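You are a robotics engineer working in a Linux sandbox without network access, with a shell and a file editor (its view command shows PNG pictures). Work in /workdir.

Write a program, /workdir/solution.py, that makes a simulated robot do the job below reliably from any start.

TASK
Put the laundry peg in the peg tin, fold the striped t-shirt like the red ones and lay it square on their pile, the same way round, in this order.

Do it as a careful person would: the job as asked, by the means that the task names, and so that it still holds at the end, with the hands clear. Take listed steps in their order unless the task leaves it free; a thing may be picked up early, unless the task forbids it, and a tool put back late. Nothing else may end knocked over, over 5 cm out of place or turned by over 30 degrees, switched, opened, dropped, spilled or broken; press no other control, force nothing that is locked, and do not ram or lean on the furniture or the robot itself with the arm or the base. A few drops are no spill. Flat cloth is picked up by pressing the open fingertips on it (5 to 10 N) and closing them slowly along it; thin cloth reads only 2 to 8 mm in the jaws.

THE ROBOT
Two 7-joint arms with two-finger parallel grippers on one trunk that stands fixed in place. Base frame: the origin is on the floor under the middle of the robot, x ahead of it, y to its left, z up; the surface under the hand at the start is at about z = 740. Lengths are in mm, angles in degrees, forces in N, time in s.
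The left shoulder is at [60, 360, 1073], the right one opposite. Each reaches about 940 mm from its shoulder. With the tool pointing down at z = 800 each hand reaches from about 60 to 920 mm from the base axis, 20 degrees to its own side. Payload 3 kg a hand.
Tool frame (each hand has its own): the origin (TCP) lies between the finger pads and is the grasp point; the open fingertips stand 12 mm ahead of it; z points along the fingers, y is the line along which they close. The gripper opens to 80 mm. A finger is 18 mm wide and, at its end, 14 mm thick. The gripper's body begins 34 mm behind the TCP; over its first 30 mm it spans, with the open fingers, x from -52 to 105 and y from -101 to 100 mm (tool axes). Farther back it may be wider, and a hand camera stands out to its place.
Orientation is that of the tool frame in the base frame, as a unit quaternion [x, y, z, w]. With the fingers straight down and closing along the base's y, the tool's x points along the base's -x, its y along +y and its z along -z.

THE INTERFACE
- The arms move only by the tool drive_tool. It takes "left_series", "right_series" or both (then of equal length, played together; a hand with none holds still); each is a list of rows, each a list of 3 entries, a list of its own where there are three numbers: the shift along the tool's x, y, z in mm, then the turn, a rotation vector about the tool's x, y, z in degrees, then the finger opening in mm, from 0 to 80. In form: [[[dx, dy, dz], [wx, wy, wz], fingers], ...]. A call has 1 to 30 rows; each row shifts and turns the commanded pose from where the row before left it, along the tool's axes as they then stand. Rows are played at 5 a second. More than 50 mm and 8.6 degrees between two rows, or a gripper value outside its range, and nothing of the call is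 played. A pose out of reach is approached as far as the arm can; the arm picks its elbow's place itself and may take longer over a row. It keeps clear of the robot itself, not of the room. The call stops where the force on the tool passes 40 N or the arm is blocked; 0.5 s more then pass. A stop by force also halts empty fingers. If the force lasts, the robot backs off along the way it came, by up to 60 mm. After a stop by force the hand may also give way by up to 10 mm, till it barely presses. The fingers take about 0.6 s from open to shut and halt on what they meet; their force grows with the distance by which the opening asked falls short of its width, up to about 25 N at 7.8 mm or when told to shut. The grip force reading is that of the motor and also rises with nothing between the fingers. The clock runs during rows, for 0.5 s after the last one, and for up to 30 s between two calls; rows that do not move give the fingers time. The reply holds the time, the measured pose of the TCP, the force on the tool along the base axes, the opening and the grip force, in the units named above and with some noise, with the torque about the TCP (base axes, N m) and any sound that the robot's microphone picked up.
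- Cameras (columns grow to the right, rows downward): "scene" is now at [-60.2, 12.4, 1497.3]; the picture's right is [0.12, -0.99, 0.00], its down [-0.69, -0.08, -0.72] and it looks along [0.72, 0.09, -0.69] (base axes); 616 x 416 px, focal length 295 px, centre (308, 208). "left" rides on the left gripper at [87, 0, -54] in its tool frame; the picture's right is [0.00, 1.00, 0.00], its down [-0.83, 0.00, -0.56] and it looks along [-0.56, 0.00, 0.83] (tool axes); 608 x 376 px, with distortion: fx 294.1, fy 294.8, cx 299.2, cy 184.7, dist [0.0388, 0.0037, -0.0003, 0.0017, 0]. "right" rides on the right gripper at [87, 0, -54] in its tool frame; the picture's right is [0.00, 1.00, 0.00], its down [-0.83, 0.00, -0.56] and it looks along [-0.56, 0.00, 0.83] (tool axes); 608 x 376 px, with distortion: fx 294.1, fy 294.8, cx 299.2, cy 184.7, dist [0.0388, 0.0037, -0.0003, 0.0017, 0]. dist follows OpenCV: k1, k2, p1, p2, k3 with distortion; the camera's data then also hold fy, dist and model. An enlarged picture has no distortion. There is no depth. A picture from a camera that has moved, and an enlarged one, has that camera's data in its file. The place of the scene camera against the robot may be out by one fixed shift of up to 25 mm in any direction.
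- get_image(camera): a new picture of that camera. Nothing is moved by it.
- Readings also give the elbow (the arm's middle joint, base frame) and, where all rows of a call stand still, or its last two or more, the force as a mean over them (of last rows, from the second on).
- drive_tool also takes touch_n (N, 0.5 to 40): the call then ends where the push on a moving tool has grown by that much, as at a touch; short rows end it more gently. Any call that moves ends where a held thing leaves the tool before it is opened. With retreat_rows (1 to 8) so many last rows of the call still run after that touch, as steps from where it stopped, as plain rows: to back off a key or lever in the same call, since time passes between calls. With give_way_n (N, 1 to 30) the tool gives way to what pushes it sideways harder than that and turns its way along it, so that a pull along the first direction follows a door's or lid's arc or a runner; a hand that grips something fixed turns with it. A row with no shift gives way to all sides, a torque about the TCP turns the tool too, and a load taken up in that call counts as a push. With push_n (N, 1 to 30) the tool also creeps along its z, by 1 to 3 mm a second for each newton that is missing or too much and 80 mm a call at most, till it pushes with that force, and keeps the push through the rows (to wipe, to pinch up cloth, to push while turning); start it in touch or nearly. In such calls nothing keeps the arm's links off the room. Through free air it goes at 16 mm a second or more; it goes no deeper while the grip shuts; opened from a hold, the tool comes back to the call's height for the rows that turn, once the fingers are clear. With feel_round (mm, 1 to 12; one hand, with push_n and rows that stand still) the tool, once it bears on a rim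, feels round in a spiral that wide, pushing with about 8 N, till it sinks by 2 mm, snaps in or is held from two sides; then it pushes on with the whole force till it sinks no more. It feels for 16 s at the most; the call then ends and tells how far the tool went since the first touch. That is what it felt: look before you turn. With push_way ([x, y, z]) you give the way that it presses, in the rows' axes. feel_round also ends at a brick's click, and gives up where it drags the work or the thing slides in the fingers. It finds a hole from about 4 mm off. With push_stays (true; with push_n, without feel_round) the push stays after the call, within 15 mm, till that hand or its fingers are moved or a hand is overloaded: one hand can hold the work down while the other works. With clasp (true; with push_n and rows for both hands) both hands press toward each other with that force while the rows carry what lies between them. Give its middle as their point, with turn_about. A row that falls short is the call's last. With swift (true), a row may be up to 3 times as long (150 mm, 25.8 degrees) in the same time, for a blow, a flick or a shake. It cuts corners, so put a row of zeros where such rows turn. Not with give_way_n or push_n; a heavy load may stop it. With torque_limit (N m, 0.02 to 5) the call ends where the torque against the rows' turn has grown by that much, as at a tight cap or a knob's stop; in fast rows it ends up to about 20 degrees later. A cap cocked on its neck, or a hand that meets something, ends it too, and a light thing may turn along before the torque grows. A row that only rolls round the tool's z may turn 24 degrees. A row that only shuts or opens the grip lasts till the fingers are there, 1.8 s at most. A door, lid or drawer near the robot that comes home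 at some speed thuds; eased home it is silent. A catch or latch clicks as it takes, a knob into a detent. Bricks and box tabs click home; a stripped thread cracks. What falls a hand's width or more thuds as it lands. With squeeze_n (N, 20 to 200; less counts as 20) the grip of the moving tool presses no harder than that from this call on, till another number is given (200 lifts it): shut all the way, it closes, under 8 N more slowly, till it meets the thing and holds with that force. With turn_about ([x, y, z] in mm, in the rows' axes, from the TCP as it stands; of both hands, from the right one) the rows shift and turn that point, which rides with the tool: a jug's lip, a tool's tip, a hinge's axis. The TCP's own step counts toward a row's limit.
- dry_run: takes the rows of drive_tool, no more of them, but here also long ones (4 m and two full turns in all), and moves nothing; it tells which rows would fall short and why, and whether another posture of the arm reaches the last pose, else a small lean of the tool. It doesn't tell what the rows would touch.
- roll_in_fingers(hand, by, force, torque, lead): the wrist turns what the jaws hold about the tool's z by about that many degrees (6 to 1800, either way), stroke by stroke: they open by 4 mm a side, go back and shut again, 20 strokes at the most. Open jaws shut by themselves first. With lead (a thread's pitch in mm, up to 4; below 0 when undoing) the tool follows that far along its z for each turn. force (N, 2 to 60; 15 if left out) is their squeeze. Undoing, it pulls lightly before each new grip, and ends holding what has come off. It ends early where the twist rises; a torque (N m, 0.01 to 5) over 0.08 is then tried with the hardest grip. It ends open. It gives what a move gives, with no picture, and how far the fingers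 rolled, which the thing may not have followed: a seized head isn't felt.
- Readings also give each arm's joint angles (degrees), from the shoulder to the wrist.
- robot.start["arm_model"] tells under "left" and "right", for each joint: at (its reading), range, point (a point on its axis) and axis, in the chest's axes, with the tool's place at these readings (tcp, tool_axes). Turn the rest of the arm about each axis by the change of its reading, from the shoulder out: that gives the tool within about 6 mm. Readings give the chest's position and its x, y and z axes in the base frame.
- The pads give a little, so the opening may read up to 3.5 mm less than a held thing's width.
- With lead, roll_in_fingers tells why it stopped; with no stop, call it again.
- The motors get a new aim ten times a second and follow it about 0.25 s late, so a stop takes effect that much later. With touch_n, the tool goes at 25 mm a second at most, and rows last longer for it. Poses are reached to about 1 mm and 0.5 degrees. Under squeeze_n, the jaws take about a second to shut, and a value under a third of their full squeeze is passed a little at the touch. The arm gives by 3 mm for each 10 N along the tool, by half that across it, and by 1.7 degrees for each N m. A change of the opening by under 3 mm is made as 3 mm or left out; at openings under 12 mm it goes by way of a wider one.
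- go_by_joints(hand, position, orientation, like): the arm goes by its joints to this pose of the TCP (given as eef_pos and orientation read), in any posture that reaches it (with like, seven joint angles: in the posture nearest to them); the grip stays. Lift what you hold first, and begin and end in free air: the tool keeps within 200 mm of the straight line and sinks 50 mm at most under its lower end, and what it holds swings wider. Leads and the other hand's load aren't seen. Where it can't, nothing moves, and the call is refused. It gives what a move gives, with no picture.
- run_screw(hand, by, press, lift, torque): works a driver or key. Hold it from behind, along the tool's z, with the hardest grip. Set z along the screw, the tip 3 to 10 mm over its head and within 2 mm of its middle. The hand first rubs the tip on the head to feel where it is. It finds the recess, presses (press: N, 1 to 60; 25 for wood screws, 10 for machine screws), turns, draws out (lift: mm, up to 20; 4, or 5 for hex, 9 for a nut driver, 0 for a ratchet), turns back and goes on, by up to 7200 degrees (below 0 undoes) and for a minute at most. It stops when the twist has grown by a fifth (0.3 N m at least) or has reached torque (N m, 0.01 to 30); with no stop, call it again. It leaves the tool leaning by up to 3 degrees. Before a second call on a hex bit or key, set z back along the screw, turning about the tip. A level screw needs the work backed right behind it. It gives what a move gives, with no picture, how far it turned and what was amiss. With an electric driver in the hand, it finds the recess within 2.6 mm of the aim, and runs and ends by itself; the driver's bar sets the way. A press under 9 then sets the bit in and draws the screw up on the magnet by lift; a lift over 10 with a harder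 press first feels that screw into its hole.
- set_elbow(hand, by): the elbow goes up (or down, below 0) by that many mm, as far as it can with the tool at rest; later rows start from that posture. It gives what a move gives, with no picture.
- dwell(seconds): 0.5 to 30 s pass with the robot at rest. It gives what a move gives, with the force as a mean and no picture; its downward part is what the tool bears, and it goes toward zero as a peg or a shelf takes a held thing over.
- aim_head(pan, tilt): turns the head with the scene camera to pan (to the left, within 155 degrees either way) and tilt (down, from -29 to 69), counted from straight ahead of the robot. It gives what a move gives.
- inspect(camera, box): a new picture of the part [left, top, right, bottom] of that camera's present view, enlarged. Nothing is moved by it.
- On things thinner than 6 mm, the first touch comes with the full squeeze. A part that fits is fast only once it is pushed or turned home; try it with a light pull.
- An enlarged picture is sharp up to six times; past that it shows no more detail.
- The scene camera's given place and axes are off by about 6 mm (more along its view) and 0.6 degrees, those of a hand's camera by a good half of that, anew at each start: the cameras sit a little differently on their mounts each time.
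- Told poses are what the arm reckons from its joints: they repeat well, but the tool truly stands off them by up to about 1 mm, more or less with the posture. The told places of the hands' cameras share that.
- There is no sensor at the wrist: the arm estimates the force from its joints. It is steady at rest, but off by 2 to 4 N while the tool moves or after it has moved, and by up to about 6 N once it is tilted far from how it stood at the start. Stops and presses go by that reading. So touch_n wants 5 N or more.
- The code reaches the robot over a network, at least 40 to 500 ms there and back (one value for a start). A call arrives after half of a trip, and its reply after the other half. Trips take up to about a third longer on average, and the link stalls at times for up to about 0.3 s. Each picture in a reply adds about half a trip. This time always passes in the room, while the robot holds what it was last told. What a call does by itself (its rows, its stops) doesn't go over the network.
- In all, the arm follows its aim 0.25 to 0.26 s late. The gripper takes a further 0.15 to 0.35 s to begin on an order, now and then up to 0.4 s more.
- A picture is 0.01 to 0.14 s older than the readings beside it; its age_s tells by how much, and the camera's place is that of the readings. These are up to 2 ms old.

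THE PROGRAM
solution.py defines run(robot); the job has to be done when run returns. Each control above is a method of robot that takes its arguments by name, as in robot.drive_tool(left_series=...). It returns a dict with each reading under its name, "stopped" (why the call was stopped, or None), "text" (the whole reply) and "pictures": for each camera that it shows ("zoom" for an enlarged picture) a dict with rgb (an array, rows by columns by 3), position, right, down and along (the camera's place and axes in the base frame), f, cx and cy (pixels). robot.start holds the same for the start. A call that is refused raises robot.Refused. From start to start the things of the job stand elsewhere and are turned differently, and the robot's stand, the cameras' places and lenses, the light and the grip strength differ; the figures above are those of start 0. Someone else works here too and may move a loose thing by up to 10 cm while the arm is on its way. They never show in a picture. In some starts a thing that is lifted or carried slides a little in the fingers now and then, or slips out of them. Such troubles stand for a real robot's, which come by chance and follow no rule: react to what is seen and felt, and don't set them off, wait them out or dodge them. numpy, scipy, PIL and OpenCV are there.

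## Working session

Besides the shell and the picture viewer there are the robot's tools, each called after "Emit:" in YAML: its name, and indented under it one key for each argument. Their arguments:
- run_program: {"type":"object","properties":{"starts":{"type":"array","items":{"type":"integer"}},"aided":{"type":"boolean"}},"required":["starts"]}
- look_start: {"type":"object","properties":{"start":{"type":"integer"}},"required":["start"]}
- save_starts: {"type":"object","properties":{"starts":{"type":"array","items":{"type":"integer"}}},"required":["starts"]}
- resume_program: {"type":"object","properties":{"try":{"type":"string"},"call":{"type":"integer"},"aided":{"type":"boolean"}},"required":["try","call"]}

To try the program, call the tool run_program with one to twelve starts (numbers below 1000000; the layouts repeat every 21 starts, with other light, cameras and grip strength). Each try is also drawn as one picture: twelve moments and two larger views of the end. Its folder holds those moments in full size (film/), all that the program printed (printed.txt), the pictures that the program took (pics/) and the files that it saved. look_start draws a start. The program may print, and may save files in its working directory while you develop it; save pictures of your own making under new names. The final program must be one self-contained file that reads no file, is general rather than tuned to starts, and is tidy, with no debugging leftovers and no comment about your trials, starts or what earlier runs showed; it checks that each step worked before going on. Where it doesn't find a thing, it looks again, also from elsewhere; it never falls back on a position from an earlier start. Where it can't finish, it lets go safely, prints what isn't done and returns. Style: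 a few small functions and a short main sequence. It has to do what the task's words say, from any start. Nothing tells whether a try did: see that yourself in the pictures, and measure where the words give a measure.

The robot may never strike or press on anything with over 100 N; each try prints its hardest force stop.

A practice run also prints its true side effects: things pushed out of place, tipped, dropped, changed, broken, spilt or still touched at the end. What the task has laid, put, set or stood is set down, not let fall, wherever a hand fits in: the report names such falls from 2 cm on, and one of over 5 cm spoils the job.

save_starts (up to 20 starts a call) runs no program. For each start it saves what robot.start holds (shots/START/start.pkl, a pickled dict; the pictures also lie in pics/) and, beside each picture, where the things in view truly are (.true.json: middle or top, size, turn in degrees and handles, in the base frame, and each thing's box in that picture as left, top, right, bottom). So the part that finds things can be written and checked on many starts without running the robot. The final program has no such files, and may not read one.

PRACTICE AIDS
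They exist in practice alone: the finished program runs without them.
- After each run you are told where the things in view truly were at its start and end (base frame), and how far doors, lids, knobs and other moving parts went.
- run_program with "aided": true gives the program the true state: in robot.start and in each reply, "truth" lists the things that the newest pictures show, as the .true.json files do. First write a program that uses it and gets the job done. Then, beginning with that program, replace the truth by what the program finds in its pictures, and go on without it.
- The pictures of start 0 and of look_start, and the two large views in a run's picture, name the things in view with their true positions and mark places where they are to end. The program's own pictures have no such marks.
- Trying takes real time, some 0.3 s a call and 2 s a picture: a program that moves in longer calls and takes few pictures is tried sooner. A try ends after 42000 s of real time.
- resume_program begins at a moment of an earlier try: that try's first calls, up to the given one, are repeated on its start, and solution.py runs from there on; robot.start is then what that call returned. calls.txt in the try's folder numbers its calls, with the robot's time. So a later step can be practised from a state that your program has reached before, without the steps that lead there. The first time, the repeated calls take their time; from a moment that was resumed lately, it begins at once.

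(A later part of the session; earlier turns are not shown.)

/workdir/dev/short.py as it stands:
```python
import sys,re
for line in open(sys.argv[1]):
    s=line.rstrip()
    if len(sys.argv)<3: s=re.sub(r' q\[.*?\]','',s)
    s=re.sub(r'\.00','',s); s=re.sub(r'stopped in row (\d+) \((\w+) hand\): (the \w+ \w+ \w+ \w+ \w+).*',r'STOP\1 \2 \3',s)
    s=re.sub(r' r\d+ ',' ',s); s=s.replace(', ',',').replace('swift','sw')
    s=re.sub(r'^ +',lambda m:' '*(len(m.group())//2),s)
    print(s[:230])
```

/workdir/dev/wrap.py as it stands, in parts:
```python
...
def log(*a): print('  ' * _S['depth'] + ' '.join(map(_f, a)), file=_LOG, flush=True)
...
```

```bash
cd /workdir; for n in 55 45 59; do echo == $n; python3 dev/short.py runs/022_start$n/log.txt | sed -n '/> lay_on_pile/,/< lies_square/p' | grep -v "^ *#.* sw\|hand position\|find_box\|view\|SHORT\|collar_h" | cut -c1-250; done
```

```text
== 55
> lay_on_pile . . True
  truth (637,125,755) ((605,225,744),(662,202,752),(723,91,753),(566,114,752)) neck (649,250,742) open 0.27 top 782 {c:((710,25,750),(712,239,766),(568,241,774),(539,41,761))}
 < outline_of ([643.0,142.0],228.51,189.74,87.56)
 > draw_pile_near . . [646.6,-240.0]
  > find_pile . .
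    truth (637,125,755) ((605,225,744),(662,202,752),(723,91,753),(566,114,752)) neck (649,250,742) open 0.27 top 782 {c:((710,25,750),(712,239,766),(568,241,774),(539,41,761))}
  < find_pile ([824.5,-328.7],229,189,18.03)
  #166 t348.3 push_n R[824,-327,790] F[0,0,6] w79.4 g0
  #167 t349.6 push_n R[824,-328,788] F[-5,-1,15] w79.4 g0
  #168 t353.3 push_n R[650,-240,787] F[8,-5,16] w79.0 g0
  #169 t354.8 R[647,-240,890] F[0,-1,1] w79.4 g0
  > find_pile . .
    truth (637,125,755) ((605,225,744),(662,202,752),(723,91,753),(566,114,752)) neck (649,250,742) open 0.27 top 782 {c:((710,25,750),(712,239,766),(568,241,774),(539,41,761))}
  < find_pile ([649.2,-241.1],229,189,9.93)
  truth (637,125,755) ((605,225,744),(662,202,752),(723,91,753),(566,114,752)) neck (649,250,742) open 0.27 top 782 {c:((710,25,750),(712,239,766),(568,241,774),(539,41,761))}
 < outline_of ([643.4,140.3],224.21,191.03,87.56)
 > carry_to_pile . [..] ([643.4,140.3],224.21,191.03,87.56) ([649.2,-241.1],229,189,9.93) True
  > pinch_right_end . [..] ([643.4,140.3],224.21,191.03,87.56) right 26 19
   #178 t373.6 push_n L[570,55,761] F[0,-2,8] w6.7 g20 R[714,48,759] F[1,-3,8] w5.5 g21
  < pinch_right_end {r:[714.6,49.7],l:[564.9,60.2]}
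  #179 t379.2 L[768,-142,1008] F[0,0,1] w6.1 g21 R[793,-290,1012] F[0,0,1] w4.8 g22
   truth (789,-206,915) ((785,-179,812),(779,-234,820),(794,-298,901),(783,-129,927)) neck (820,-210,799) open 0.10 top 1019 {c:((768,-296,826),(845,-276,831),(846,-118,830),(769,-120,930))}
  #181 t383.0 L[548,-183,812] F[0,0,0] w6.1 g21 R[574,-331,812] F[1,1,1] w4.8 g21
   truth (644,-228,796) ((734,-183,786),(732,-235,791),(691,-315,794),(621,-150,791)) neck (762,-212,784) open 0.26 top 822 {c:((574,-330,810),(768,-275,807),(724,-119,814),(553,-157,800))}
  #183 t385.8 L[517,-187,924] F[0,0,1] w26.0 g0 R[543,-336,924] F[0,0,0] w25.8 g0
> lies_square . .
  truth (640,-229,795) ((730,-185,785),(728,-236,791),(686,-316,794),(617,-151,791)) neck (757,-214,784) open 0.27 top 821 {c:((558,-330,799),(764,-277,803),(720,-119,812),(536,-158,798))}
 < outline_of ([652.3,-224.3],218.77,184.33,14.04)
 < overhang 26.40
< lies_square True
== 45
> lay_on_pile . . False
  truth (624,102,754) ((678,171,754),(577,171,770),(587,153,744),(667,148,749)) neck (628,231,742) open 0.30 top 777 {c:((531,1,761),(714,2,762),(708,213,752),(529,208,759))}
 < outline_of ([623.6,101.0],230,188,90)
 > draw_pile_near . . [641.6,-240.0]
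  > find_pile . .
    truth (624,102,754) ((678,171,754),(577,171,770),(587,153,744),(667,148,749)) neck (628,231,742) open 0.30 top 777 {c:((531,1,761),(714,2,762),(708,213,752),(529,208,759))}
  < find_pile ([826.6,-392.9],229,189,-21.37)
  #160 t343.2 push_n R[826,-393,789] F[-3,0,6] w80.1 g0
  #161 t344.4 push_n R[826,-393,788] F[-7,-1,14] w80.1 g0
  #162 t348.7 push_n R[645,-241,788] F[5,-5,16] w80.1 g0
  #163 t350.2 R[641,-240,890] F[-2,0,-1] w80.1 g0
  > find_pile . .
    truth (624,102,754) ((678,171,754),(577,171,770),(587,153,744),(667,148,749)) neck (628,231,742) open 0.30 top 777 {c:((531,1,761),(714,2,762),(708,213,752),(529,208,759))}
  < find_pile ([639.3,-240.7],229,189,11.31)
  truth (624,102,754) ((678,171,754),(577,171,770),(587,153,744),(667,148,749)) neck (628,231,742) open 0.30 top 777 {c:((531,1,761),(714,2,762),(708,213,752),(529,208,759))}
 < outline_of ([630.1,114.4],239.16,195.83,91.17)
 > carry_to_pile . [..] ([630.1,114.4],239.16,195.83,91.17) ([639.3,-240.7],229,189,11.31) False
  > pinch_right_end . [..] ([630.1,114.4],239.16,195.83,91.17) left 26 19
   #172 t370.2 push_n L[703,19,759] F[1,-4,7] w5.0 g42 R[562,25,762] F[0,-1,6] w4.8 g42
  < pinch_right_end {l:[707.0,21.0],r:[557.0,22.6]}
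  #173 t376.2 L[762,-137,1024] F[1,-2,-4] w4.2 g42 R[791,-287,1025] F[0,3,0] w4.5 g42
   truth (779,-218,914) ((759,-160,852),(761,-282,861),(794,-238,839),(770,-169,838)) neck (783,-196,773) open 0.10 top 1031 {c:((734,-299,870),(812,-308,995),(808,-127,823),(730,-142,858))}
  #175 t379.6 L[529,-186,813] F[0,-2,-3] w4.2 g42 R[560,-336,812] F[2,3,2] w4.5 g42
   truth (636,-252,795) ((672,-178,787),(688,-322,781),(707,-260,797),(691,-188,792)) neck (769,-217,768) open 0.30 top 819 {c:((560,-348,781),(774,-303,768),(750,-153,793),(528,-183,787))}
  #177 t382.2 L[500,-192,924] F[0,1,-4] w24.4 g0 R[528,-339,923] F[-1,2,1] w24.4 g0
> lies_square . .
  truth (632,-253,795) ((668,-179,787),(683,-325,779),(703,-261,796),(687,-189,792)) neck (768,-220,772) open 0.31 top 818 {c:((554,-354,796),(772,-307,771),(747,-155,792),(519,-184,794))}
 < outline_of ([635.2,-206.6],261.38,394.05,-0.46)
 < overhang 159.20
< lies_square False
== 59
> lay_on_pile . . False
  truth (616,85,754) ((648,180,745),(577,184,755),(617,103,754),(647,113,761)) neck (621,195,742) open 0.27 top 780 {c:((530,-12,763),(705,-6,759),(702,178,761),(521,174,749))}
 < outline_of ([617.1,91.0],210,188,90)
 > draw_pile_near . . [641.1,-240.0]
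  > find_pile . .
    truth (616,85,754) ((648,180,745),(577,184,755),(617,103,754),(647,113,761)) neck (621,195,742) open 0.27 top 780 {c:((530,-12,763),(705,-6,759),(702,178,761),(521,174,749))}
  < find_pile ([781.4,-510.7],229,189,-26.57)
  #152 t329.8 push_n R[781,-510,789] F[-1,-1,7] w79.8 g0
  #153 t331.2 push_n R[781,-510,788] F[-4,-1,13] w79.8 g0
  #154 t336.3 push_n R[645,-241,788] F[1,-5,15] w79.6 g0
  #155 t338.0 R[642,-239,891] F[0,0,-1] w79.8 g0
  > find_pile . .
    truth (616,85,754) ((648,180,745),(577,184,755),(617,103,754),(647,113,761)) neck (621,195,742) open 0.27 top 780 {c:((530,-12,763),(705,-6,759),(702,178,761),(521,174,749))}
  < find_pile ([644.2,-240.0],229,189,9.46)
  truth (616,85,754) ((648,180,745),(577,184,755),(617,103,754),(647,113,761)) neck (621,195,742) open 0.27 top 780 {c:((530,-12,763),(705,-6,759),(702,178,761),(521,174,749))}
 < outline_of ([616.1,94.8],211.63,190,90)
 > carry_to_pile . [..] ([616.1,94.8],211.63,190,90) ([644.2,-240.0],229,189,9.46) False
  > pinch_right_end . [..] ([616.1,94.8],211.63,190,90) left 26 19
   #165 t366.6 push_n L[688,13,762] F[0,-4,6] w5.5 g30 R[548,18,758] F[0,0,5] w7.0 g16
  < pinch_right_end {l:[691.1,15.0],r:[541.1,15.0]}
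  #166 t372.5 L[757,-145,999] F[0,-3,-1] w3.9 g30 R[781,-293,999] F[0,2,-2] w6.5 g15
   truth (767,-222,897) ((751,-157,792),(748,-264,818),(770,-226,855),(759,-183,845)) neck (788,-226,777) open 0.10 top 1008 {c:((781,-316,856),(809,-141,828),(719,-143,806),(736,-315,839))}
  #168 t375.9 L[549,-179,813] F[2,-4,0] w3.6 g30 R[575,-329,812] F[1,2,0] w6.8 g15
   truth (642,-246,797) ((724,-159,794),(711,-265,788),(678,-245,794),(683,-197,803)) neck (762,-245,778) open 0.27 top 821 {c:((567,-332,789),(738,-336,778),(748,-162,799),(552,-162,799))}
  #170 t379.3 L[519,-186,924] F[1,0,0] w26.8 g0 R[544,-333,923] F[0,-1,-1] w26.8 g0
> lies_square . .
  truth (634,-246,797) ((719,-161,793),(703,-266,788),(672,-245,791),(677,-198,803)) neck (755,-247,783) open 0.28 top 820 {c:((545,-335,810),(744,-326,773),(742,-163,798),(537,-170,797))}
 < outline_of ([631.2,-271.0],250,482,0)
 < overhang 192.21
< lies_square False
```

```bash
cd /workdir; for n in 45 57; do echo == $n; python3 dev/short.py runs/022_start$n/log.txt | sed -n '/> draw_pile_near/,/> fold_sides/p' | grep -v "^ *#.* sw\|hand position\|find_box\|view\|SHORT\|collar_h\|truth\|> find_pile\|push_n" | cut -c1-120; done | head -150
```

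```text
== 45
> draw_pile_near . . [641.6,-330.0]
 < find_pile ([866.3,-397.9],229,189,-27.60)
 #32 t42.8 R[643,-333,888] F[-2,0,0] w80.1 g0
 < find_pile ([643.2,-332.4],229,189,4.97)
> push_pile_home . . False
 > push_pile . ([643.2,-332.4],229,189,4.97) -90 16.64 -2.21
  #36 t49.8 touch_n R[631,-198,760] F[-1,-1,2] w80.1 g0
  #37 t52.3 touch_n R[639,-243,761] F[-2,0,1] w80.1 g0
 < push_pile ([644.3,-349.0],229,189,2.76)
 > push_pile . ([644.3,-349.0],229,189,2.76) 0 227.33 -30.35
  #40 t60.3 touch_n R[490,-357,760] F[-2,2,1] w80.1 g0
  #41 t71.5 touch_n R[754,-340,759] F[0,0,0] w80.1 g0
 < push_pile ([866.3,-397.9],229,189,-27.60)
 < find_pile ([858.8,-422.3],229,189,-23.50)
> draw_pile_near . . [641.6,-382.3]
 #50 t87.3 R[643,-385,888] F[1,-1,1] w80.1 g0
 < find_pile ([643.6,-385.1],229,189,7.13)
> push_pile_home . . False
 > push_pile . ([643.6,-385.1],229,189,7.13) 90 38.10 -4.89
  #54 t93.8 touch_n R[661,-519,761] F[1,2,0] w80.1 g0
  #55 t97.1 touch_n R[644,-453,768] F[0,0,0] w80.1 g0
 < push_pile ([640.5,-347.1],229,189,2.24)
 > push_pile . ([640.5,-347.1],229,189,2.24) 0 231.48 -29.83
  #58 t104.7 touch_n R[486,-353,759] F[-1,1,1] w80.1 g0
  #59 t109.4 touch_n R[586,-334,771] F[-4,2,4] w80.1 g0
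  #60 t110.7 touch_n R[586,-333,771] F[0,1,2] w79.8 g0 STOP3 right the force on the tool changed
  #61 t111.9 touch_n R[586,-333,771] F[-1,0,1] w80.1 g0 STOP3 right the force on the tool changed
  #62 t113.2 touch_n R[586,-334,771] F[-1,2,3] w79.8 g0 STOP3 right the force on the tool changed
  #63 t114.5 touch_n R[585,-334,771] F[0,0,2] w79.8 g0 STOP3 right the force on the tool changed
 < push_pile ([711.1,-350.0],229,189,-6.87)
 < find_pile ([703.7,-363.1],229,189,-3.18)
 > push_pile . ([703.7,-363.1],229,189,-3.18) 90 12.25 -1.65
  #68 t123.2 touch_n R[697,-498,761] F[-1,0,0] w80.1 g0
  #69 t125.5 touch_n R[696,-456,768] F[-1,-1,2] w80.1 g0
 < push_pile ([704.5,-350.9],229,189,-4.83)
 > push_pile . ([704.5,-350.9],229,189,-4.83) 0 168.50 -22.77
  #72 t132.6 touch_n R[551,-338,760] F[0,-1,1] w80.1 g0
  #73 t137.3 touch_n R[650,-330,770] F[-5,1,5] w80.1 g0
  #74 t138.7 touch_n R[650,-330,770] F[-3,0,2] w80.1 g0 STOP2 right the force on the tool changed
  #75 t140.0 touch_n R[650,-330,770] F[-2,0,2] w80.1 g0 STOP2 right the force on the tool changed
  #76 t141.3 touch_n R[650,-330,770] F[0,0,2] w79.8 g0 STOP2 right the force on the tool changed
  #77 t142.6 touch_n R[649,-330,770] F[-1,0,1] w80.1 g0 STOP2 right the force on the tool changed
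 < push_pile ([772.1,-362.1],229,189,-14.09)
 < find_pile ([764.7,-372.5],229,189,-12.80)
 > push_pile . ([764.7,-372.5],229,189,-12.80) 90 12.82 -1.59
  #82 t151.2 touch_n R[735,-504,760] F[0,0,0] w80.1 g0
  #83 t153.5 touch_n R[741,-463,769] F[0,1,-1] w80.1 g0
 < push_pile ([767.7,-360.3],229,189,-14.37)
 > push_pile . ([767.7,-360.3],229,189,-14.37) 0 105.62 -13.21
  #86 t160.5 touch_n R[618,-322,760] F[0,0,1] w80.1 g0
  #87 t165.2 touch_n R[718,-332,770] F[-4,1,6] w80.1 g0
  #88 t166.5 touch_n R[718,-332,770] F[-2,1,2] w80.1 g0 STOP2 right the force on the tool changed
  #89 t167.8 touch_n R[718,-332,770] F[-1,1,2] w80.1 g0 STOP2 right the force on the tool changed
  #90 t169.2 touch_n R[718,-332,770] F[-2,1,2] w80.1 g0 STOP2 right the force on the tool changed
  #91 t170.6 touch_n R[718,-332,770] F[-1,1,2] w80.1 g0 STOP2 right the force on the tool changed
 < push_pile ([834.3,-382.9],229,189,-23.17)
 < find_pile ([826.0,-392.4],229,189,-21.80)
 !  push_pile_home the pile is not back in its place
> fold_sides . .
 > draw_pile_near . . [641.6,-240.0]
  < find_pile ([826.6,-392.9],229,189,-21.37)
  #163 t350.2 R[641,-240,890] F[-2,0,-1] w80.1 g0
  < find_pile ([639.3,-240.7],229,189,11.31)
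 < outline_of ([630.1,114.4],239.16,195.83,91.17)
 > carry_to_pile . [..] ([630.1,114.4],239.16,195.83,91.17) ([639.3,-240.7],229,189,11.31) False
  > pinch_right_end . [..] ([630.1,114.4],239.16,195.83,91.17) left 26 19
  < pinch_right_end {l:[707.0,21.0],r:[557.0,22.6]}
  #173 t376.2 L[762,-137,1024] F[1,-2,-4] w4.2 g42 R[791,-287,1025] F[0,3,0] w4.5 g42
  #175 t379.6 L[529,-186,813] F[0,-2,-3] w4.2 g42 R[560,-336,812] F[2,3,2] w4.5 g42
  #177 t382.2 L[500,-192,924] F[0,1,-4] w24.4 g0 R[528,-339,923] F[-1,2,1] w24.4 g0
> lies_square . .
 < outline_of ([635.2,-206.6],261.38,394.05,-0.46)
 < overhang 159.20
< lies_square False
> covers_pile . .
< covers_pile True
> move_shirt . . 80
 > pinch_corner . .
 < pinch_corner right
 #191 t420.2 R[683,79,806] F[0,1,0] w2.0 g42
 #192 t422.0 R[683,80,916] F[-1,2,1] w30.0 g0
< find_pile ([639.1,-241.3],229,189,11.59)
> push_pile_home . . False
 > push_pile . ([639.1,-241.3],229,189,11.59) -90 116.51 -12.88
  #196 t430.3 touch_n R[612,-110,759] F[-1,0,0] w79.8 g0
  #197 t434.9 touch_n R[642,-204,769] F[-3,1,3] w79.8 g0
  #198 t438.1 touch_n R[652,-251,768] F[0,3,0] w79.8 g0
 < push_pile ([649.5,-357.4],229,189,-1.29)
 > push_pile . ([649.5,-357.4],229,189,-1.29) 0 180.59 -20.08
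  #201 t446.1 touch_n R[494,-354,760] F[-1,1,1] w79.8 g0
  #202 t450.9 touch_n R[589,-344,769] F[-1,0,1] w79.8 g0 STOP9 right the force on the tool changed
  #203 t452.3 touch_n R[587,-344,768] F[0,0,0] w79.8 g0 STOP2 right the force on the tool changed
  #204 t453.6 touch_n R[587,-343,767] F[-1,1,0] w79.8 g0 STOP2 right the force on the tool changed
  #205 t455.2 touch_n R[589,-343,765] F[-1,1,0] w79.8 g0 STOP3 right the force on the tool changed
 < push_pile ([713.6,-362.8],229,189,-8.44)
 < find_pile ([718.1,-365.4],229,189,-8.75)
 > push_pile . ([718.1,-365.4],229,189,-8.75) 0 112.08 -12.42
  #210 t465.5 touch_n R[567,-342,761] F[-1,0,1] w79.8 g0
  #211 t469.3 touch_n R[635,-345,765] F[0,-2,1] w79.8 g0 STOP7 right the force on the tool changed
  #212 t473.3 touch_n R[708,-348,770] F[-5,-1,5] w79.8 g0
 < push_pile ([826.4,-394.3],229,189,-21.17)
 < find_pile ([820.9,-391.6],229,189,-21.12)
> fold_sides . .
== 57
> draw_pile_near . . [634.6,-405.9]
 < find_pile ([789.4,-439.8],229,189,12.65)
 #44 t75.7 R[636,-406,888] F[1,0,-1] w80.0 g0
 < find_pile ([638.8,-405.9],229,189,10.01)
> push_pile_home . . False
 > push_pile . ([638.8,-405.9],229,189,10.01) -90 63.88 0.82
  #48 t84.3 touch_n R[616,-273,759] F[2,1,2] w80.0 g0
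  #49 t88.9 touch_n R[630,-364,761] F[0,1,0] w80.0 g0
 < push_pile ([650.3,-468.7],229,189,10.82)
 > push_pile . ([650.3,-468.7],229,189,10.82) 0 142.05 1.83
  #52 t97.9 touch_n R[498,-497,760] F[0,0,0] w80.0 g0
  #53 t105.5 touch_n R[667,-467,760] F[0,1,-1] w80.0 g0
 < push_pile ([789.4,-439.8],229,189,12.65)
 < find_pile ([786.2,-445.1],229,189,14.32)
> draw_pile_near . . [634.6,-405.1]
 #61 t121.0 R[635,-405,887] F[1,0,-1] w80.0 g0
 < find_pile ([634.7,-405.5],229,189,10.62)
> push_pile_home . . False
 > push_pile . ([634.7,-405.5],229,189,10.62) -90 65.64 0.63
  #65 t129.9 touch_n R[609,-273,760] F[1,0,0] w80.0 g0
  #66 t134.6 touch_n R[626,-366,769] F[1,3,4] w80.0 g0
 < push_pile ([647.1,-469.9],229,189,11.25)
 > push_pile . ([647.1,-469.9],229,189,11.25) 0 145.41 1.40
  #69 t143.4 touch_n R[496,-500,760] F[1,0,0] w80.0 g0
  #70 t148.2 touch_n R[591,-482,770] F[-2,0,5] w80.0 g0
  #71 t149.9 touch_n R[591,-482,769] F[-1,0,4] w79.8 g0 STOP2 right the force on the tool changed
  #72 t151.4 touch_n R[591,-482,769] F[1,2,2] w79.8 g0 STOP2 right the force on the tool changed
  #73 t153.2 touch_n R[590,-482,769] F[0,0,1] w80.0 g0 STOP2 right the force on the tool changed
  #74 t154.8 touch_n R[590,-482,768] F[2,1,0] w80.0 g0 STOP2 right the force on the tool changed
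 < push_pile ([714.8,-456.0],229,189,11.92)
 < find_pile ([702.3,-450.4],229,189,13.32)
 > push_pile . ([702.3,-450.4],229,189,13.32) 0 87.17 -0.61
  #79 t165.1 touch_n R[552,-486,760] F[1,1,2] w80.0 g0
  #80 t170.0 touch_n R[647,-464,772] F[-4,-1,8] w80.0 g0
  #81 t171.8 touch_n R[647,-464,772] F[-1,0,4] w80.0 g0 STOP3 right the force on the tool changed
  #82 t173.4 touch_n R[647,-464,772] F[2,-1,1] w80.0 g0 STOP3 right the force on the tool changed
  #83 t175.0 touch_n R[647,-463,772] F[0,3,1] w79.8 g0 STOP3 right the force on the tool changed
  #84 t176.6 touch_n R[646,-464,771] F[0,0,1] w80.0 g0 STOP3 right the force on the tool changed
 < push_pile ([770.0,-434.7],229,189,12.84)
 < find_pile ([750.8,-434.0],229,189,12.91)
 > push_pile . ([750.8,-434.0],229,189,12.91) -90 14.13 -0.07
  #89 t187.7 touch_n R[721,-303,760] F[1,0,1] w80.0 g0
  #90 t190.6 touch_n R[731,-344,768] F[2,0,2] w80.0 g0
 < push_pile ([753.9,-447.8],229,189,12.84)
 > push_pile . ([753.9,-447.8],229,189,12.84) 0 36.38 -0.18
```

```bash
cd /workdir; python3 - <<'EOF'
import re,glob
for d in sorted(glob.glob('runs/022_*')):
    out=[];cur=None
    for l in open(d+'/log.txt'):
        if '> push_pile ' in l: cur=[l.split()[-3:], [], 0]
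        elif '< push_pile ' in l: out.append(f"{cur[0][0]}/{float(cur[0][1]):.0f}:{'F' if max(cur[1][1:] or [0])<764 else 'S'}{cur[2]}"); cur=None
        elif cur and 'touch_n' in l:
            cur[1].append(int(re.search(r'R\[\d+,-?\d+,(\d+)',l)[1])); cur[2]+='stopped' in l
    print(d[-7:],*out)
EOF
python3 dev/short.py runs/022_start55/log.txt q | sed -n '/> push_pile_home . . True/,$p' | grep -v truth | cut -c1-170 | head -50
```

```text
start26 -90/46:S0 0/123:S4 0/59:S0 -90/72:F0 0/121:F0
start29 -90/87:F0 0/111:F0 -90/95:S0 0/113:S4 0/47:S0
start42 -90/48:S0 0/115:S3 -90/50:F0 0/116:F0
start43 -90/71:S0 0/174:S4 0/67:S0 -90/87:F0 0/175:F0
start44 -90/57:F0 0/114:F0 -90/61:S0 0/117:S4 0/55:S0 -90/196:S1 0/69:S0
start45 -90/17:F0 0/227:F0 90/38:S0 0/231:S4 90/12:S0 0/168:S4 90/13:S0 0/106:S4 -90/117:S0 0/181:S4 0/112:S1
start46 -90/38:S0 0/42:S0 -90/45:F0 0/42:F0
start49 -90/35:F0 0/90:F0 -90/37:S0 0/93:S4
start51 -90/77:S4 0/101:S4 -90/13:S0 0/36:S0 -90/75:F0 0/104:F0
start55 -90/38:S0 0/158:S4 0/88:S3 -90/38:F0 0/165:F0 -90/133:S4 0/154:S4 -90/78:S0 0/25:S0
start57 -90/64:F0 0/142:F0 -90/66:S0 0/145:S4 0/87:S4 -90/14:S0 0/36:S0
start59 -90/23:S0 0/137:S4 0/72:S0 -90/17:F0 0/139:F0 -90/222:S0 0/150:S4 0/85:S4
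> push_pile_home . . True
 > push_pile . ([649.2,-241.1],229,189,9.93) -90 132.52 3.74
  #189 t402.2 sw R[626,-106,806] F[-1,0,0] w79.8 g0 q[40,38,-14,106,-13,43,119]
  #190 t404.7 touch_n R[626,-109,760] F[0,0,1] w79.8 g0 q[45,45,-18,105,-6,39,115]
  #191 t409.3 touch_n R[640,-205,770] F[0,4,4] w79.8 g0 q[44,42,-26,112,-1,33,102]
  #192 t410.6 touch_n R[641,-206,770] F[1,0,4] w79.6 g0 q[44,42,-26,112,-1,33,102] STOP2 right the force on the tool changed
  #193 t411.9 touch_n R[641,-206,770] F[2,0,3] w79.6 g0 q[44,42,-26,112,-1,33,102] STOP2 right the force on the tool changed
  #194 t413.2 touch_n R[641,-206,771] F[1,0,4] w80.0 g0 q[44,42,-26,112,-1,33,103] STOP2 right the force on the tool changed
  #195 t414.5 touch_n R[641,-206,771] F[0,0,4] w80.0 g0 q[44,42,-26,112,-1,33,102] STOP1 right the force on the tool changed
  #196 t417.6 sw R[633,-172,910] F[0,-1,0] w79.8 g0 q[18,21,0,115,0,44,-27]
 < push_pile ([662.6,-310.5],229,189,11.92)
 > push_pile . ([662.6,-310.5],229,189,11.92) 0 154.04 4.37
  #197 t420.1 sw R[510,-344,805] F[0,0,0] w79.8 g0 q[-20,22,31,149,57,-12,-62]
  #198 t422.6 touch_n R[511,-342,760] F[0,-1,-2] w79.8 g0 q[-25,33,34,148,46,-20,-57]
  #199 t427.0 touch_n R[594,-328,766] F[0,-1,0] w79.8 g0 q[1,32,10,133,49,-4,-55] STOP9 right the force on the tool changed
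  #200 t431.1 touch_n R[661,-314,770] F[-2,-1,4] w80.0 g1 q[12,37,-2,121,43,5,-48]
  #201 t432.4 touch_n R[662,-314,770] F[0,-1,0] w79.8 g0 q[10,37,0,122,43,3,-49] STOP2 right the force on the tool changed
  #202 t433.9 touch_n R[662,-315,770] F[0,-3,0] w80.0 g0 q[10,37,-1,122,43,4,-48] STOP2 right the force on the tool changed
  #203 t435.3 touch_n R[662,-314,770] F[2,-1,1] w79.8 g0 q[9,37,0,122,43,3,-49] STOP2 right the force on the tool changed
  #204 t437.4 sw R[628,-325,910] F[2,-1,0] w79.8 g0 q[23,18,-20,122,9,42,-47]
 < push_pile ([783.9,-280.9],229,189,15.46)
 > find_pile . . True
  #205 t439.0 sw L[470,465,1020] F[-1,-2,-1] w80.0 g0 q[-15,-18,1,146,0,52,-59] R[754,-279,1074] F[0,-2,0] w79.8 g0 q[23,37,-25,66,15,88,-1]
   view v36_find_pile
  < find_box ([789.0,-258.1],261.23,202.35,18.70)
 < find_pile ([775.6,-262.6],229,189,18.70)
 > push_pile . ([775.6,-262.6],229,189,18.70) -90 78 -0.50
  #207 t442.5 sw R[732,-135,805] F[-1,0,1] w79.8 g0 q[53,59,-40,85,21,49,85]
  #208 t445.0 touch_n R[732,-135,760] F[1,0,2] w79.8 g0 q[51,63,-38,83,22,46,86]
  #209 t449.6 touch_n R[764,-227,768] F[1,3,1] w80.0 g0 q[44,63,-39,84,24,44,78]
  #210 t451.4 touch_n R[768,-236,767] F[1,2,0] w80.0 g0 q[44,63,-39,83,24,44,77]
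  #211 t454.3 sw R[757,-202,910] F[0,-2,0] w79.8 g0 q[23,40,-13,85,10,57,-38]
 < push_pile ([800.3,-336.6],229,189,18.20)
 > push_pile . ([800.3,-336.6],229,189,18.20) 0 25.42 -0.17
  #212 t456.4 sw R[650,-386,805] F[1,-2,-1] w79.8 g0 q[5,31,-4,125,45,10,-59]
  #213 t458.9 touch_n R[654,-384,760] F[0,0,0] w79.8 g0 q[1,38,2,121,48,6,-63]
  #214 t462.6 touch_n R[704,-368,769] F[-2,-1,3] w80.0 g0 q[8,41,-6,112,42,12,-54]
  #215 t465.2 sw R[671,-378,909] F[0,-1,0] w79.8 g0 q[18,24,-21,113,12,45,-54]
 < push_pile ([824.5,-328.7],229,189,18.03)
 > find_pile . . True
  #216 t466.8 sw L[470,464,1020] F[0,-1,-2] w80.0 g0 q[-15,-18,0,146,0,52,-59] R[776,-328,1078] F[0,-2,0] w79.8 g0 q[18,40,-25,62,15,87,-4]
   view v37_find_pile
  < find_box ([833.0,-316.2],262.18,200.83,22.34)
 < find_pile ([819.5,-321.8],229,189,22.34)
#218 t469.4 sw L[379,520,1100] F[0,-2,-1] w80.0 g0 q[-27,-36,0,148,0,67,-27] R[380,-520,1098] F[0,-1,1] w79.8 g0 q[11,-42,-32,147,-22,72,-7]
#219 t471.6 hand position orientation like
```

```bash
cd /workdir; wc -l src/*.py dev/x.py; cat dev/build.sh; cat src/a_head.py src/b_see.py
```

```text
   54 src/a_head.py
  309 src/b_see.py
  192 src/c_move.py
  612 src/d_job.py
   35 dev/x.py
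 1202 total
#!/bin/bash
# usage: build.sh [final | extra.py]
cd /workdir
if [ "$1" = final ]; then cat src/[a-z]_*.py > solution.py; else cat src/[a-z]_*.py dev/names.py $1 dev/wrap.py > solution.py; fi
python3 -m py_compile solution.py
"""Put the peg in the tin, then fold the striped t-shirt and lay it on the pile of red ones.

Lengths are in mm and angles in degrees, in the robot's base frame. Places on the shirt are
given as (u, v): u across from its centre line, v from the hem toward the collar.
"""
from collections import namedtuple

import cv2
import numpy as np
from scipy.spatial.transform import Rotation

TABLE = 740.0                      # height of the table top
TIPS = 12.0                        # the fingertips stand this far ahead of the TCP
SIDE = {'left': 1, 'right': -1}
OTHER = {'left': 'right', 'right': 'left'}
CAMERA = np.array([87.0, 0.0, -54.0])
HALF_OUTLINE = [(0, 0), (160, 0), (158, 252), (203, 246), (247, 325), (147, 385), (45, 424), (0, 412)]
OUTLINE = np.array(HALF_OUTLINE + [(-u, v) for u, v in HALF_OUTLINE[-2:0:-1]], float)
LENGTH, YOKE = 424.0, 320.0        # the shirt is plain from the yoke to the collar
CORNERS = {'hem': np.array([160.0, 0.0]), 'sleeve': np.array([247.0, 325.0])}
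POINTING = {'hem': np.array([0.707, -0.707]), 'sleeve': np.array([0.975, 0.222])}
FOLDED = (229.0, 189.0)            # length and width of a folded shirt
PILE_TOP = TABLE + 42
GRIPS = {'hem': np.array([137.0, 18.0]), 'sleeve': np.array([175.0, 348.0])}      # where one side is held
CREASE = 90.0                      # the u at which the sides are folded in
APART = 150.0                      # how near to each other the hands can work
MISFIT = 0.43                      # a picture of the hanging shirt that is explained worse isn't trusted
PATIENCE = 1000.0                  # seconds after which nothing is begun anew


class Trouble(Exception):
    """A step did not work."""


class Slip(Trouble):
    """A hand that should hold something is empty."""


def unit(v):
    return np.asarray(v, float) / (np.linalg.norm(v) + 1e-9)


def heading(v):
    return np.degrees(np.arctan2(v[1], v[0]))


def way(angle):
    return np.array([np.cos(np.radians(angle)), np.sin(np.radians(angle))])


def wrap(angle, period=360):
    return (angle + period / 2) % period - period / 2


# ---------------------------------------------------------------- seeing

def project(picture, points):
    d = np.asarray(points, float) - picture['position']
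    depth = np.maximum(d @ picture['along'], 1.0)
    x, y = d @ picture['right'] / depth, d @ picture['down'] / depth
    if 'dist' in picture:
        k1, k2, p1, p2, _ = picture['dist']
        r2 = x * x + y * y
        gain = 1 + k1 * r2 + k2 * r2 * r2
        x, y = (x * gain + 2 * p1 * x * y + p2 * (r2 + 2 * x * x),
                y * gain + p1 * (r2 + 2 * y * y) + 2 * p2 * x * y)
    return picture['cx'] + picture['f'] * x, picture['cy'] + picture.get('fy', picture['f']) * y


def disc(size):
    return cv2.getStructuringElement(cv2.MORPH_ELLIPSE, (size, size))


def morph(mask, how, size):
    return cv2.morphologyEx(mask.astype(np.uint8), how, disc(size)) > 0


def blur(image, sigma):
    return cv2.GaussianBlur(image.astype(np.float32), (0, 0), sigma)


def distance_to(view, mask):
    return np.minimum(cv2.distanceTransform((~mask).astype(np.uint8), cv2.DIST_L2, 3), 9999) * view.res


class View:
    """A picture redrawn on a level plane (or on an upright one, with x as the height), and its colours."""

    def __init__(self, picture, low, high, level, res=2.0, upright=False):
        self.low, self.res, self.level, self.eye = np.array(low, float), res, level, np.array(picture['position'])
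        self.x, self.y = np.meshgrid(np.arange(low[0], high[0], res), np.arange(low[1], high[1], res), indexing='ij')
        plane = [self.x, self.y, np.full_like(self.x, level)]
        col, row = project(picture, np.stack(plane[::-1] if upright else plane, -1))
        rows, cols = picture['rgb'].shape[:2]
        self.seen = (col > 1) & (col < cols - 2) & (row > 1) & (row < rows - 2)
        if 'dist' in picture:
            self.seen &= (row < 258) | (np.abs(col - 300) < 70)       # the open fingers hide the rest
        self.rgb = cv2.remap(picture['rgb'], col.astype(np.float32), row.astype(np.float32), cv2.INTER_LINEAR)
        bright = np.log(blur(self.rgb, 1.2 / res) + 4)
        red, blue = bright[..., 0] - bright[..., 1], bright[..., 2] - bright[..., 1]
        wood = self.seen & (blue < -0.3) & (red < 0.33)
        if wood.sum() < 200:
            raise Trouble('the table is not in view')
        red, blue = red - np.median(red[wood]), blue - np.median(blue[wood])
        self.light = bright[..., 1]
        self.table = self.seen & (blue < 0.12) & (np.abs(red) < 0.12)
        self.top = self.seen if upright else self.seen & self.hull(morph(self.table, cv2.MORPH_OPEN, self.size(24)))
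        near = self.seen & (distance_to(self, self.top) <= 55 * (level > TABLE + 30))      # the pile may overhang
        self.cloth = near & (blue > 0.29) & (red < 0.06) & (red > -0.42)
        self.red = near & (blue > 0.2) & (red > 0.3)
        self.blue = self.top & (blue > 0.5) & (red < -0.42)
        self.beige = self.top & (blue > 0.14) & (blue < 0.42) & (red > -0.07) & (red < 0.13)

    def hull(self, mask):
        corners = [cv2.findNonZero(blob.astype(np.uint8)) for blob in self.blobs(mask, 6000)]
        if not corners:
            raise Trouble('the table is not in view')
        return cv2.fillConvexPoly(np.zeros(mask.shape, np.uint8), cv2.convexHull(np.vstack(corners)), 1) > 0

    def points(self, mask):
        return np.stack([self.x[mask], self.y[mask]], -1)

    def pixels(self, points):
        return (np.asarray(points) - self.low) / self.res

    def at(self, image, points):
        index = np.clip(np.rint(self.pixels(points)).astype(int), 0, np.array(image.shape[:2]) - 1)
        return image[index[..., 0], index[..., 1]]

    def footprint(self, mask, below):
        """What is left of a thick thing's mask without its sides, which reach this far below the view's level."""
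        gain = (self.eye[2] - self.level) / (self.eye[2] - self.level + below)
        return mask & self.at(mask, self.eye[:2] + gain * (np.stack([self.x, self.y], -1) - self.eye[:2]))

    def size(self, mm):
        return int(mm / self.res) // 2 * 2 + 1

    def blobs(self, mask, least):
        """The mask's connected parts of at least this area, the largest first, with their holes filled."""
        contours, _ = cv2.findContours(mask.astype(np.uint8), cv2.RETR_EXTERNAL, cv2.CHAIN_APPROX_SIMPLE)
        contours = sorted(contours, key=cv2.contourArea, reverse=True)
        return [cv2.drawContours(np.zeros(mask.shape, np.uint8), [c], -1, 1, -1) > 0
                for c in contours if cv2.contourArea(c) * self.res ** 2 >= least]

    def shirt(self, allowed=True):
        mask = self.cloth & allowed & ~morph(self.blue, cv2.MORPH_DILATE, self.size(8))
        mask = morph(morph(mask, cv2.MORPH_CLOSE, self.size(6)), cv2.MORPH_OPEN, self.size(10))
        stripes = np.abs(self.stripes(mask)) > 0.5
        found = [b for b in self.blobs(mask, 1500) if (b & stripes).sum() > 0.15 * b.sum()]
        if not found:
            raise Trouble('the striped t-shirt is not in view')
        return found[0]

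    def stripes(self, mask):
        """Per pixel a complex number: 0 on plain cloth, else of size 1 at twice the heading across the stripes."""
        inner = morph(mask, cv2.MORPH_ERODE, self.size(10))
        along_x, along_y = np.gradient(blur(self.light, 2 / self.res), self.res)
        twice = inner * (along_x + 1j * along_y) ** 2
        sigma = 9 / self.res
        mean = (blur(twice.real, sigma) + 1j * blur(twice.imag, sigma)) / (blur(inner, sigma) + 0.05)
        return mask * mean / np.maximum(np.abs(mean), 0.0008)


Box = namedtuple('Box', 'centre length width angle')


def box_round(points):
    """The smallest rectangle round the points; angle is the heading of its long side."""
    centre, (a, b), angle = cv2.minAreaRect(points.astype(np.float32))
    return Box(np.array(centre), max(a, b), min(a, b), wrap(angle if a >= b else angle + 90, 180))


def larger_things(view):
    return morph(view.cloth & ~view.beige, cv2.MORPH_OPEN, view.size(14)) | view.red | view.blue


def find_peg(view):
    mask = view.beige & ~morph(larger_things(view), cv2.MORPH_DILATE, view.size(8))
    mask = morph(morph(mask, cv2.MORPH_CLOSE, view.size(7)), cv2.MORPH_OPEN, view.size(7))
    for blob in view.blobs(mask, 400):
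        box = box_round(view.points(blob))
        rim = morph(blob, cv2.MORPH_DILATE, view.size(24)) & ~morph(blob, cv2.MORPH_DILATE, view.size(10))
        if 55 < box.length < 115 and box.width < 42 and view.table[rim & view.top].mean() > 0.5:
            return box
    return None


def find_box(view, mask, length, width):
    """The patch of this colour that has about this size."""
    for blob in view.blobs(morph(mask, cv2.MORPH_CLOSE, view.size(8)), 0.5 * length * width):
        box = box_round(view.points(blob))
        if box.length < length + 90 and box.width < width + 90:
            return box
    return None


def find_edge(view):
    """How far ahead the table begins."""
    return float(np.percentile([view.x[column.argmax(), 0] for column in view.top.T if column.any()], 30))


class Lie:
    """How the flat shirt lies: where its hem's middle is and which way its collar points."""

    def __init__(self, origin, angle):
        self.origin, self.angle = np.array(origin, float), angle
        self.axes = np.array([way(angle - 90), way(angle)])
        self.far = 1.0 if self.axes[0, 0] > 0 else -1.0       # the sign of u on the side away from the robot

    def place(self, own):
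        return self.origin + np.asarray(own, float) @ self.axes

    def own(self, points):
        return (np.asarray(points) - self.origin) @ self.axes.T


def along_outline(corners, step=6.0):
    """Points along a chain of corners, and the unit normals there."""
    points, normals = [], []
    for a, b in zip(corners, corners[1:]):
        a, b = np.array(a, float), np.array(b, float)
        for share in np.arange(step / 2, np.linalg.norm(b - a), step):
            points.append(a + share * unit(b - a))
            normals.append(unit([b[1] - a[1], a[0] - b[0]]))
    return np.array(points), np.array(normals)


def rim_of(view, mask):
    """The mask's outline, where it is really seen against something else."""
    hidden = morph(~view.top, cv2.MORPH_DILATE, 5)
    return mask & ~morph(mask, cv2.MORPH_ERODE, 3) & ~hidden


def corner_lie(points, lie, part):
    """How the shirt lies, judging by its far hem corner or sleeve tip alone; lie is a rough guess."""
    out = POINTING[part] * [lie.far, 1] @ lie.axes
    tip = points[np.argmax(points @ out)]
    inner = points[np.linalg.norm(points - tip, axis=1) < 70].mean(0)
    angle = lie.angle + np.clip(wrap(heading(tip - inner) - heading(out)), -25, 25)
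    return Lie(tip + 3 * out - Lie((0, 0), angle).place(CORNERS[part] * [lie.far, 1]), angle)


def flatness(view, mask, lies):
    """How much of the far half's outline is where it should be, going by its two corners."""
    far = lies['hem'].far
    own = np.array([corner * [far, 1] for corner in CORNERS.values()])
    seen = np.array([lies[part].place(corner) for part, corner in zip(CORNERS, own)])
    angle = 90 + heading(seen[1] - seen[0]) - heading(own[1] - own[0])
    lie = Lie(seen.mean(0) - Lie((0, 0), angle).place(own.mean(0)), wrap(angle))
    outline = lie.place(along_outline(HALF_OUTLINE[:-1])[0] * [far, 1])
    return np.mean(view.at(distance_to(view, rim_of(view, mask)), outline) < 14)


def near_crease(points, guess):
    """How the shirt lies, judging by its folded near side, and by how much that crease is crooked."""
    u, v = (guess.own(points) * [-guess.far, 1]).T
    rows = np.arange(40, 390, 20)
    edge = [u[np.abs(v - row) < 10].max(initial=0) for row in rows]
    line = np.polyfit(rows, edge, 1)
    hem, collar = (guess.place([guess.far * (CREASE + 3 - np.polyval(line, row)), row]) for row in (0, LENGTH))
    lie = Lie(hem, heading(collar - hem))
    u, v = lie.own(points).T
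    start = np.percentile(v[u * lie.far < 20], 0.7)
    return Lie(lie.place([0, start]), lie.angle), np.abs(np.polyval(line, rows) - edge).max()


def outline_of(points, angle):
    """The rectangle round the partly folded shirt, whose length runs about this way."""
    lie = Lie((0, 0), angle + wrap(box_round(points).angle - angle, 90))
    low, high = np.percentile(lie.own(points), [0.3, 99.7], axis=0)
    return Box(lie.place((low + high) / 2), *(high - low)[::-1], lie.angle)


def collar_heading(view, box):
    """Which end of the pile has the collar: its seam is dark and its neck is cut in."""
    u, v = Lie(box.centre, box.angle).own(np.stack([view.x, view.y], -1)).transpose(2, 0, 1)
    dark = np.maximum(0, blur(view.light, 7) - blur(view.light, 1))
    signs = [dark[(np.abs(u) < 40) & (np.abs(end * v - 58) < 24)].mean()
             + 0.02 * np.mean(~view.red[(np.abs(u) < 30) & (np.abs(end * v - box.length / 2 + 8) < 5)]) for end in (1, -1)]
    return wrap(box.angle + 180 * (signs[1] > signs[0]))


def overhang(packet, pile):
    """The most by which a corner of the folded shirt's outline is off the pile's edges."""
    signs = np.array([(1, 1), (1, -1), (-1, 1), (-1, -1)]) / 2
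    corners = Lie(packet.centre, packet.angle).place(signs * [packet.width, packet.length])
    return np.abs(Lie(pile.centre, pile.angle).own(corners) - signs * FOLDED[::-1]).max()


def shows_heart(view, mask):
    return any(blob.sum() * view.res ** 2 < 2500 for blob in view.blobs(view.red & mask, 100))


def farthest_tip(points, direction, inset=40, near=None):
    """A place to pinch just inside the part that reaches farthest in this direction, near a given place if any."""
    reach = points @ unit(direction)
    if near is not None:
        gaps = points - near
        reach -= 0.008 * (gaps @ way(heading(direction) + 90)) ** 2 + 999 * (np.linalg.norm(gaps, axis=1) > 110)
    return points[np.linalg.norm(points - points[np.argmax(reach)], axis=1) < inset].mean(0)


def pattern_at(own):
    """What the shirt has at these (u, v): 0 nothing, 1 stripes, 2 plain cloth."""
    pattern = cv2.fillPoly(np.zeros((400, 400), np.uint8), [np.rint(OUTLINE[:, ::-1] / 5 + 200).astype(np.int32)], 1)
    index = np.clip(np.rint(own / 5 + 200).astype(int), 0, 399)
    return pattern[index[..., 0], index[..., 1]] * (1 + (own[..., 1] > YOKE))


class Hang:
    """The shirt as it hangs taut between the hands, doubled over the line from one grip to the other.

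    Places on it are (s, d): s from the left hand toward the right one, d down from that line.
    """

    def __init__(self, view, left, span):
        mask, self.span = view.shirt(), span
        self.grid = np.stack(np.meshgrid(np.arange(10, span, 14.0), np.arange(40, 450, 14.0)), -1).reshape(-1, 2)
        pixels = left[[2, 1]] - self.grid[:, ::-1]
        self.stripes = view.at(view.stripes(mask), pixels)
        self.filled = view.at(mask, pixels)
        sure = view.at(view.hull(morph(view.table, cv2.MORPH_OPEN, view.size(24))), pixels)
        self.seen = self.filled & (sure | (np.abs(self.stripes) > 0.6))      # plain cloth looks like the wall
        self.front = shows_heart(view, mask)
        rim, normals = along_outline(np.vstack([OUTLINE, OUTLINE[:1]]), 25)
        spots = np.vstack([rim - 12 * normals, (rim - 55 * normals)[::2]])
        pairs = np.array([(a, b) for a in spots[spots[:, 0] > 0] for b in spots])
        nudges = (np.indices((3, 3, 3, 3)).reshape(4, -1).T - 1).reshape(-1, 2, 2)
        for step in (12, 6, 0):
            pairs = pairs[np.abs(np.linalg.norm(pairs[:, 0] - pairs[:, 1], axis=1) - min(0.93 * span, 490)) < 35]
            misfits = self.misfits(pairs)
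            pairs = (pairs[np.argsort(misfits)[:5], None] + step * nudges).reshape(-1, 2, 2)
        self.misfit, self.ends = misfits.min(), pairs[0]
        self.grips = dict(zip(SIDE, self.ends))
        self.depth = self.grid[self.seen, 1].max()

    def own(self, ends, places, side):
        """The (u, v) that hang at these places, on one side of the line."""
        start, run = ends[..., 0, None, :], ends[..., 1, None, :] - ends[..., 0, None, :]
        across = side * run[..., ::-1] * [1, -1] * self.span / (run ** 2).sum(-1, keepdims=True)
        return start + places[:, :1] / self.span * run + places[:, 1:] * across

    def misfits(self, pairs):
        """For each pair of grips, the share of the picture that it doesn't explain."""
        kinds, costs = [], []
        for side in (1, -1):
            kinds.append(pattern_at(self.own(pairs, self.grid, side)))
            run = (pairs[:, 1] - pairs[:, 0]) @ [-side, 1j]
            expected = (kinds[-1] == 1) * (run / np.abs(run))[:, None] ** 2
            costs.append(np.where(self.filled, 0.5 * np.abs(self.stripes - expected), 0.7))
        totals = [np.where(kinds[a] > 0, costs[a], np.where(kinds[b] > 0, costs[b], self.seen)).sum(1)
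                  for a, b in ((0, 1), (1, 0))]
        return np.minimum(*totals) / max(self.seen.sum(), 1)

    def place(self, own):
        run = self.ends[1] - self.ends[0]
        across, along = Lie(self.ends[0], heading(run)).own(own)
        stretch = self.span / np.linalg.norm(run)
        return np.array([along * stretch, abs(across) / stretch])

    def layers(self, places):
        return sum((pattern_at(self.own(self.ends, places, side)) > 0).astype(int) for side in (1, -1))
```

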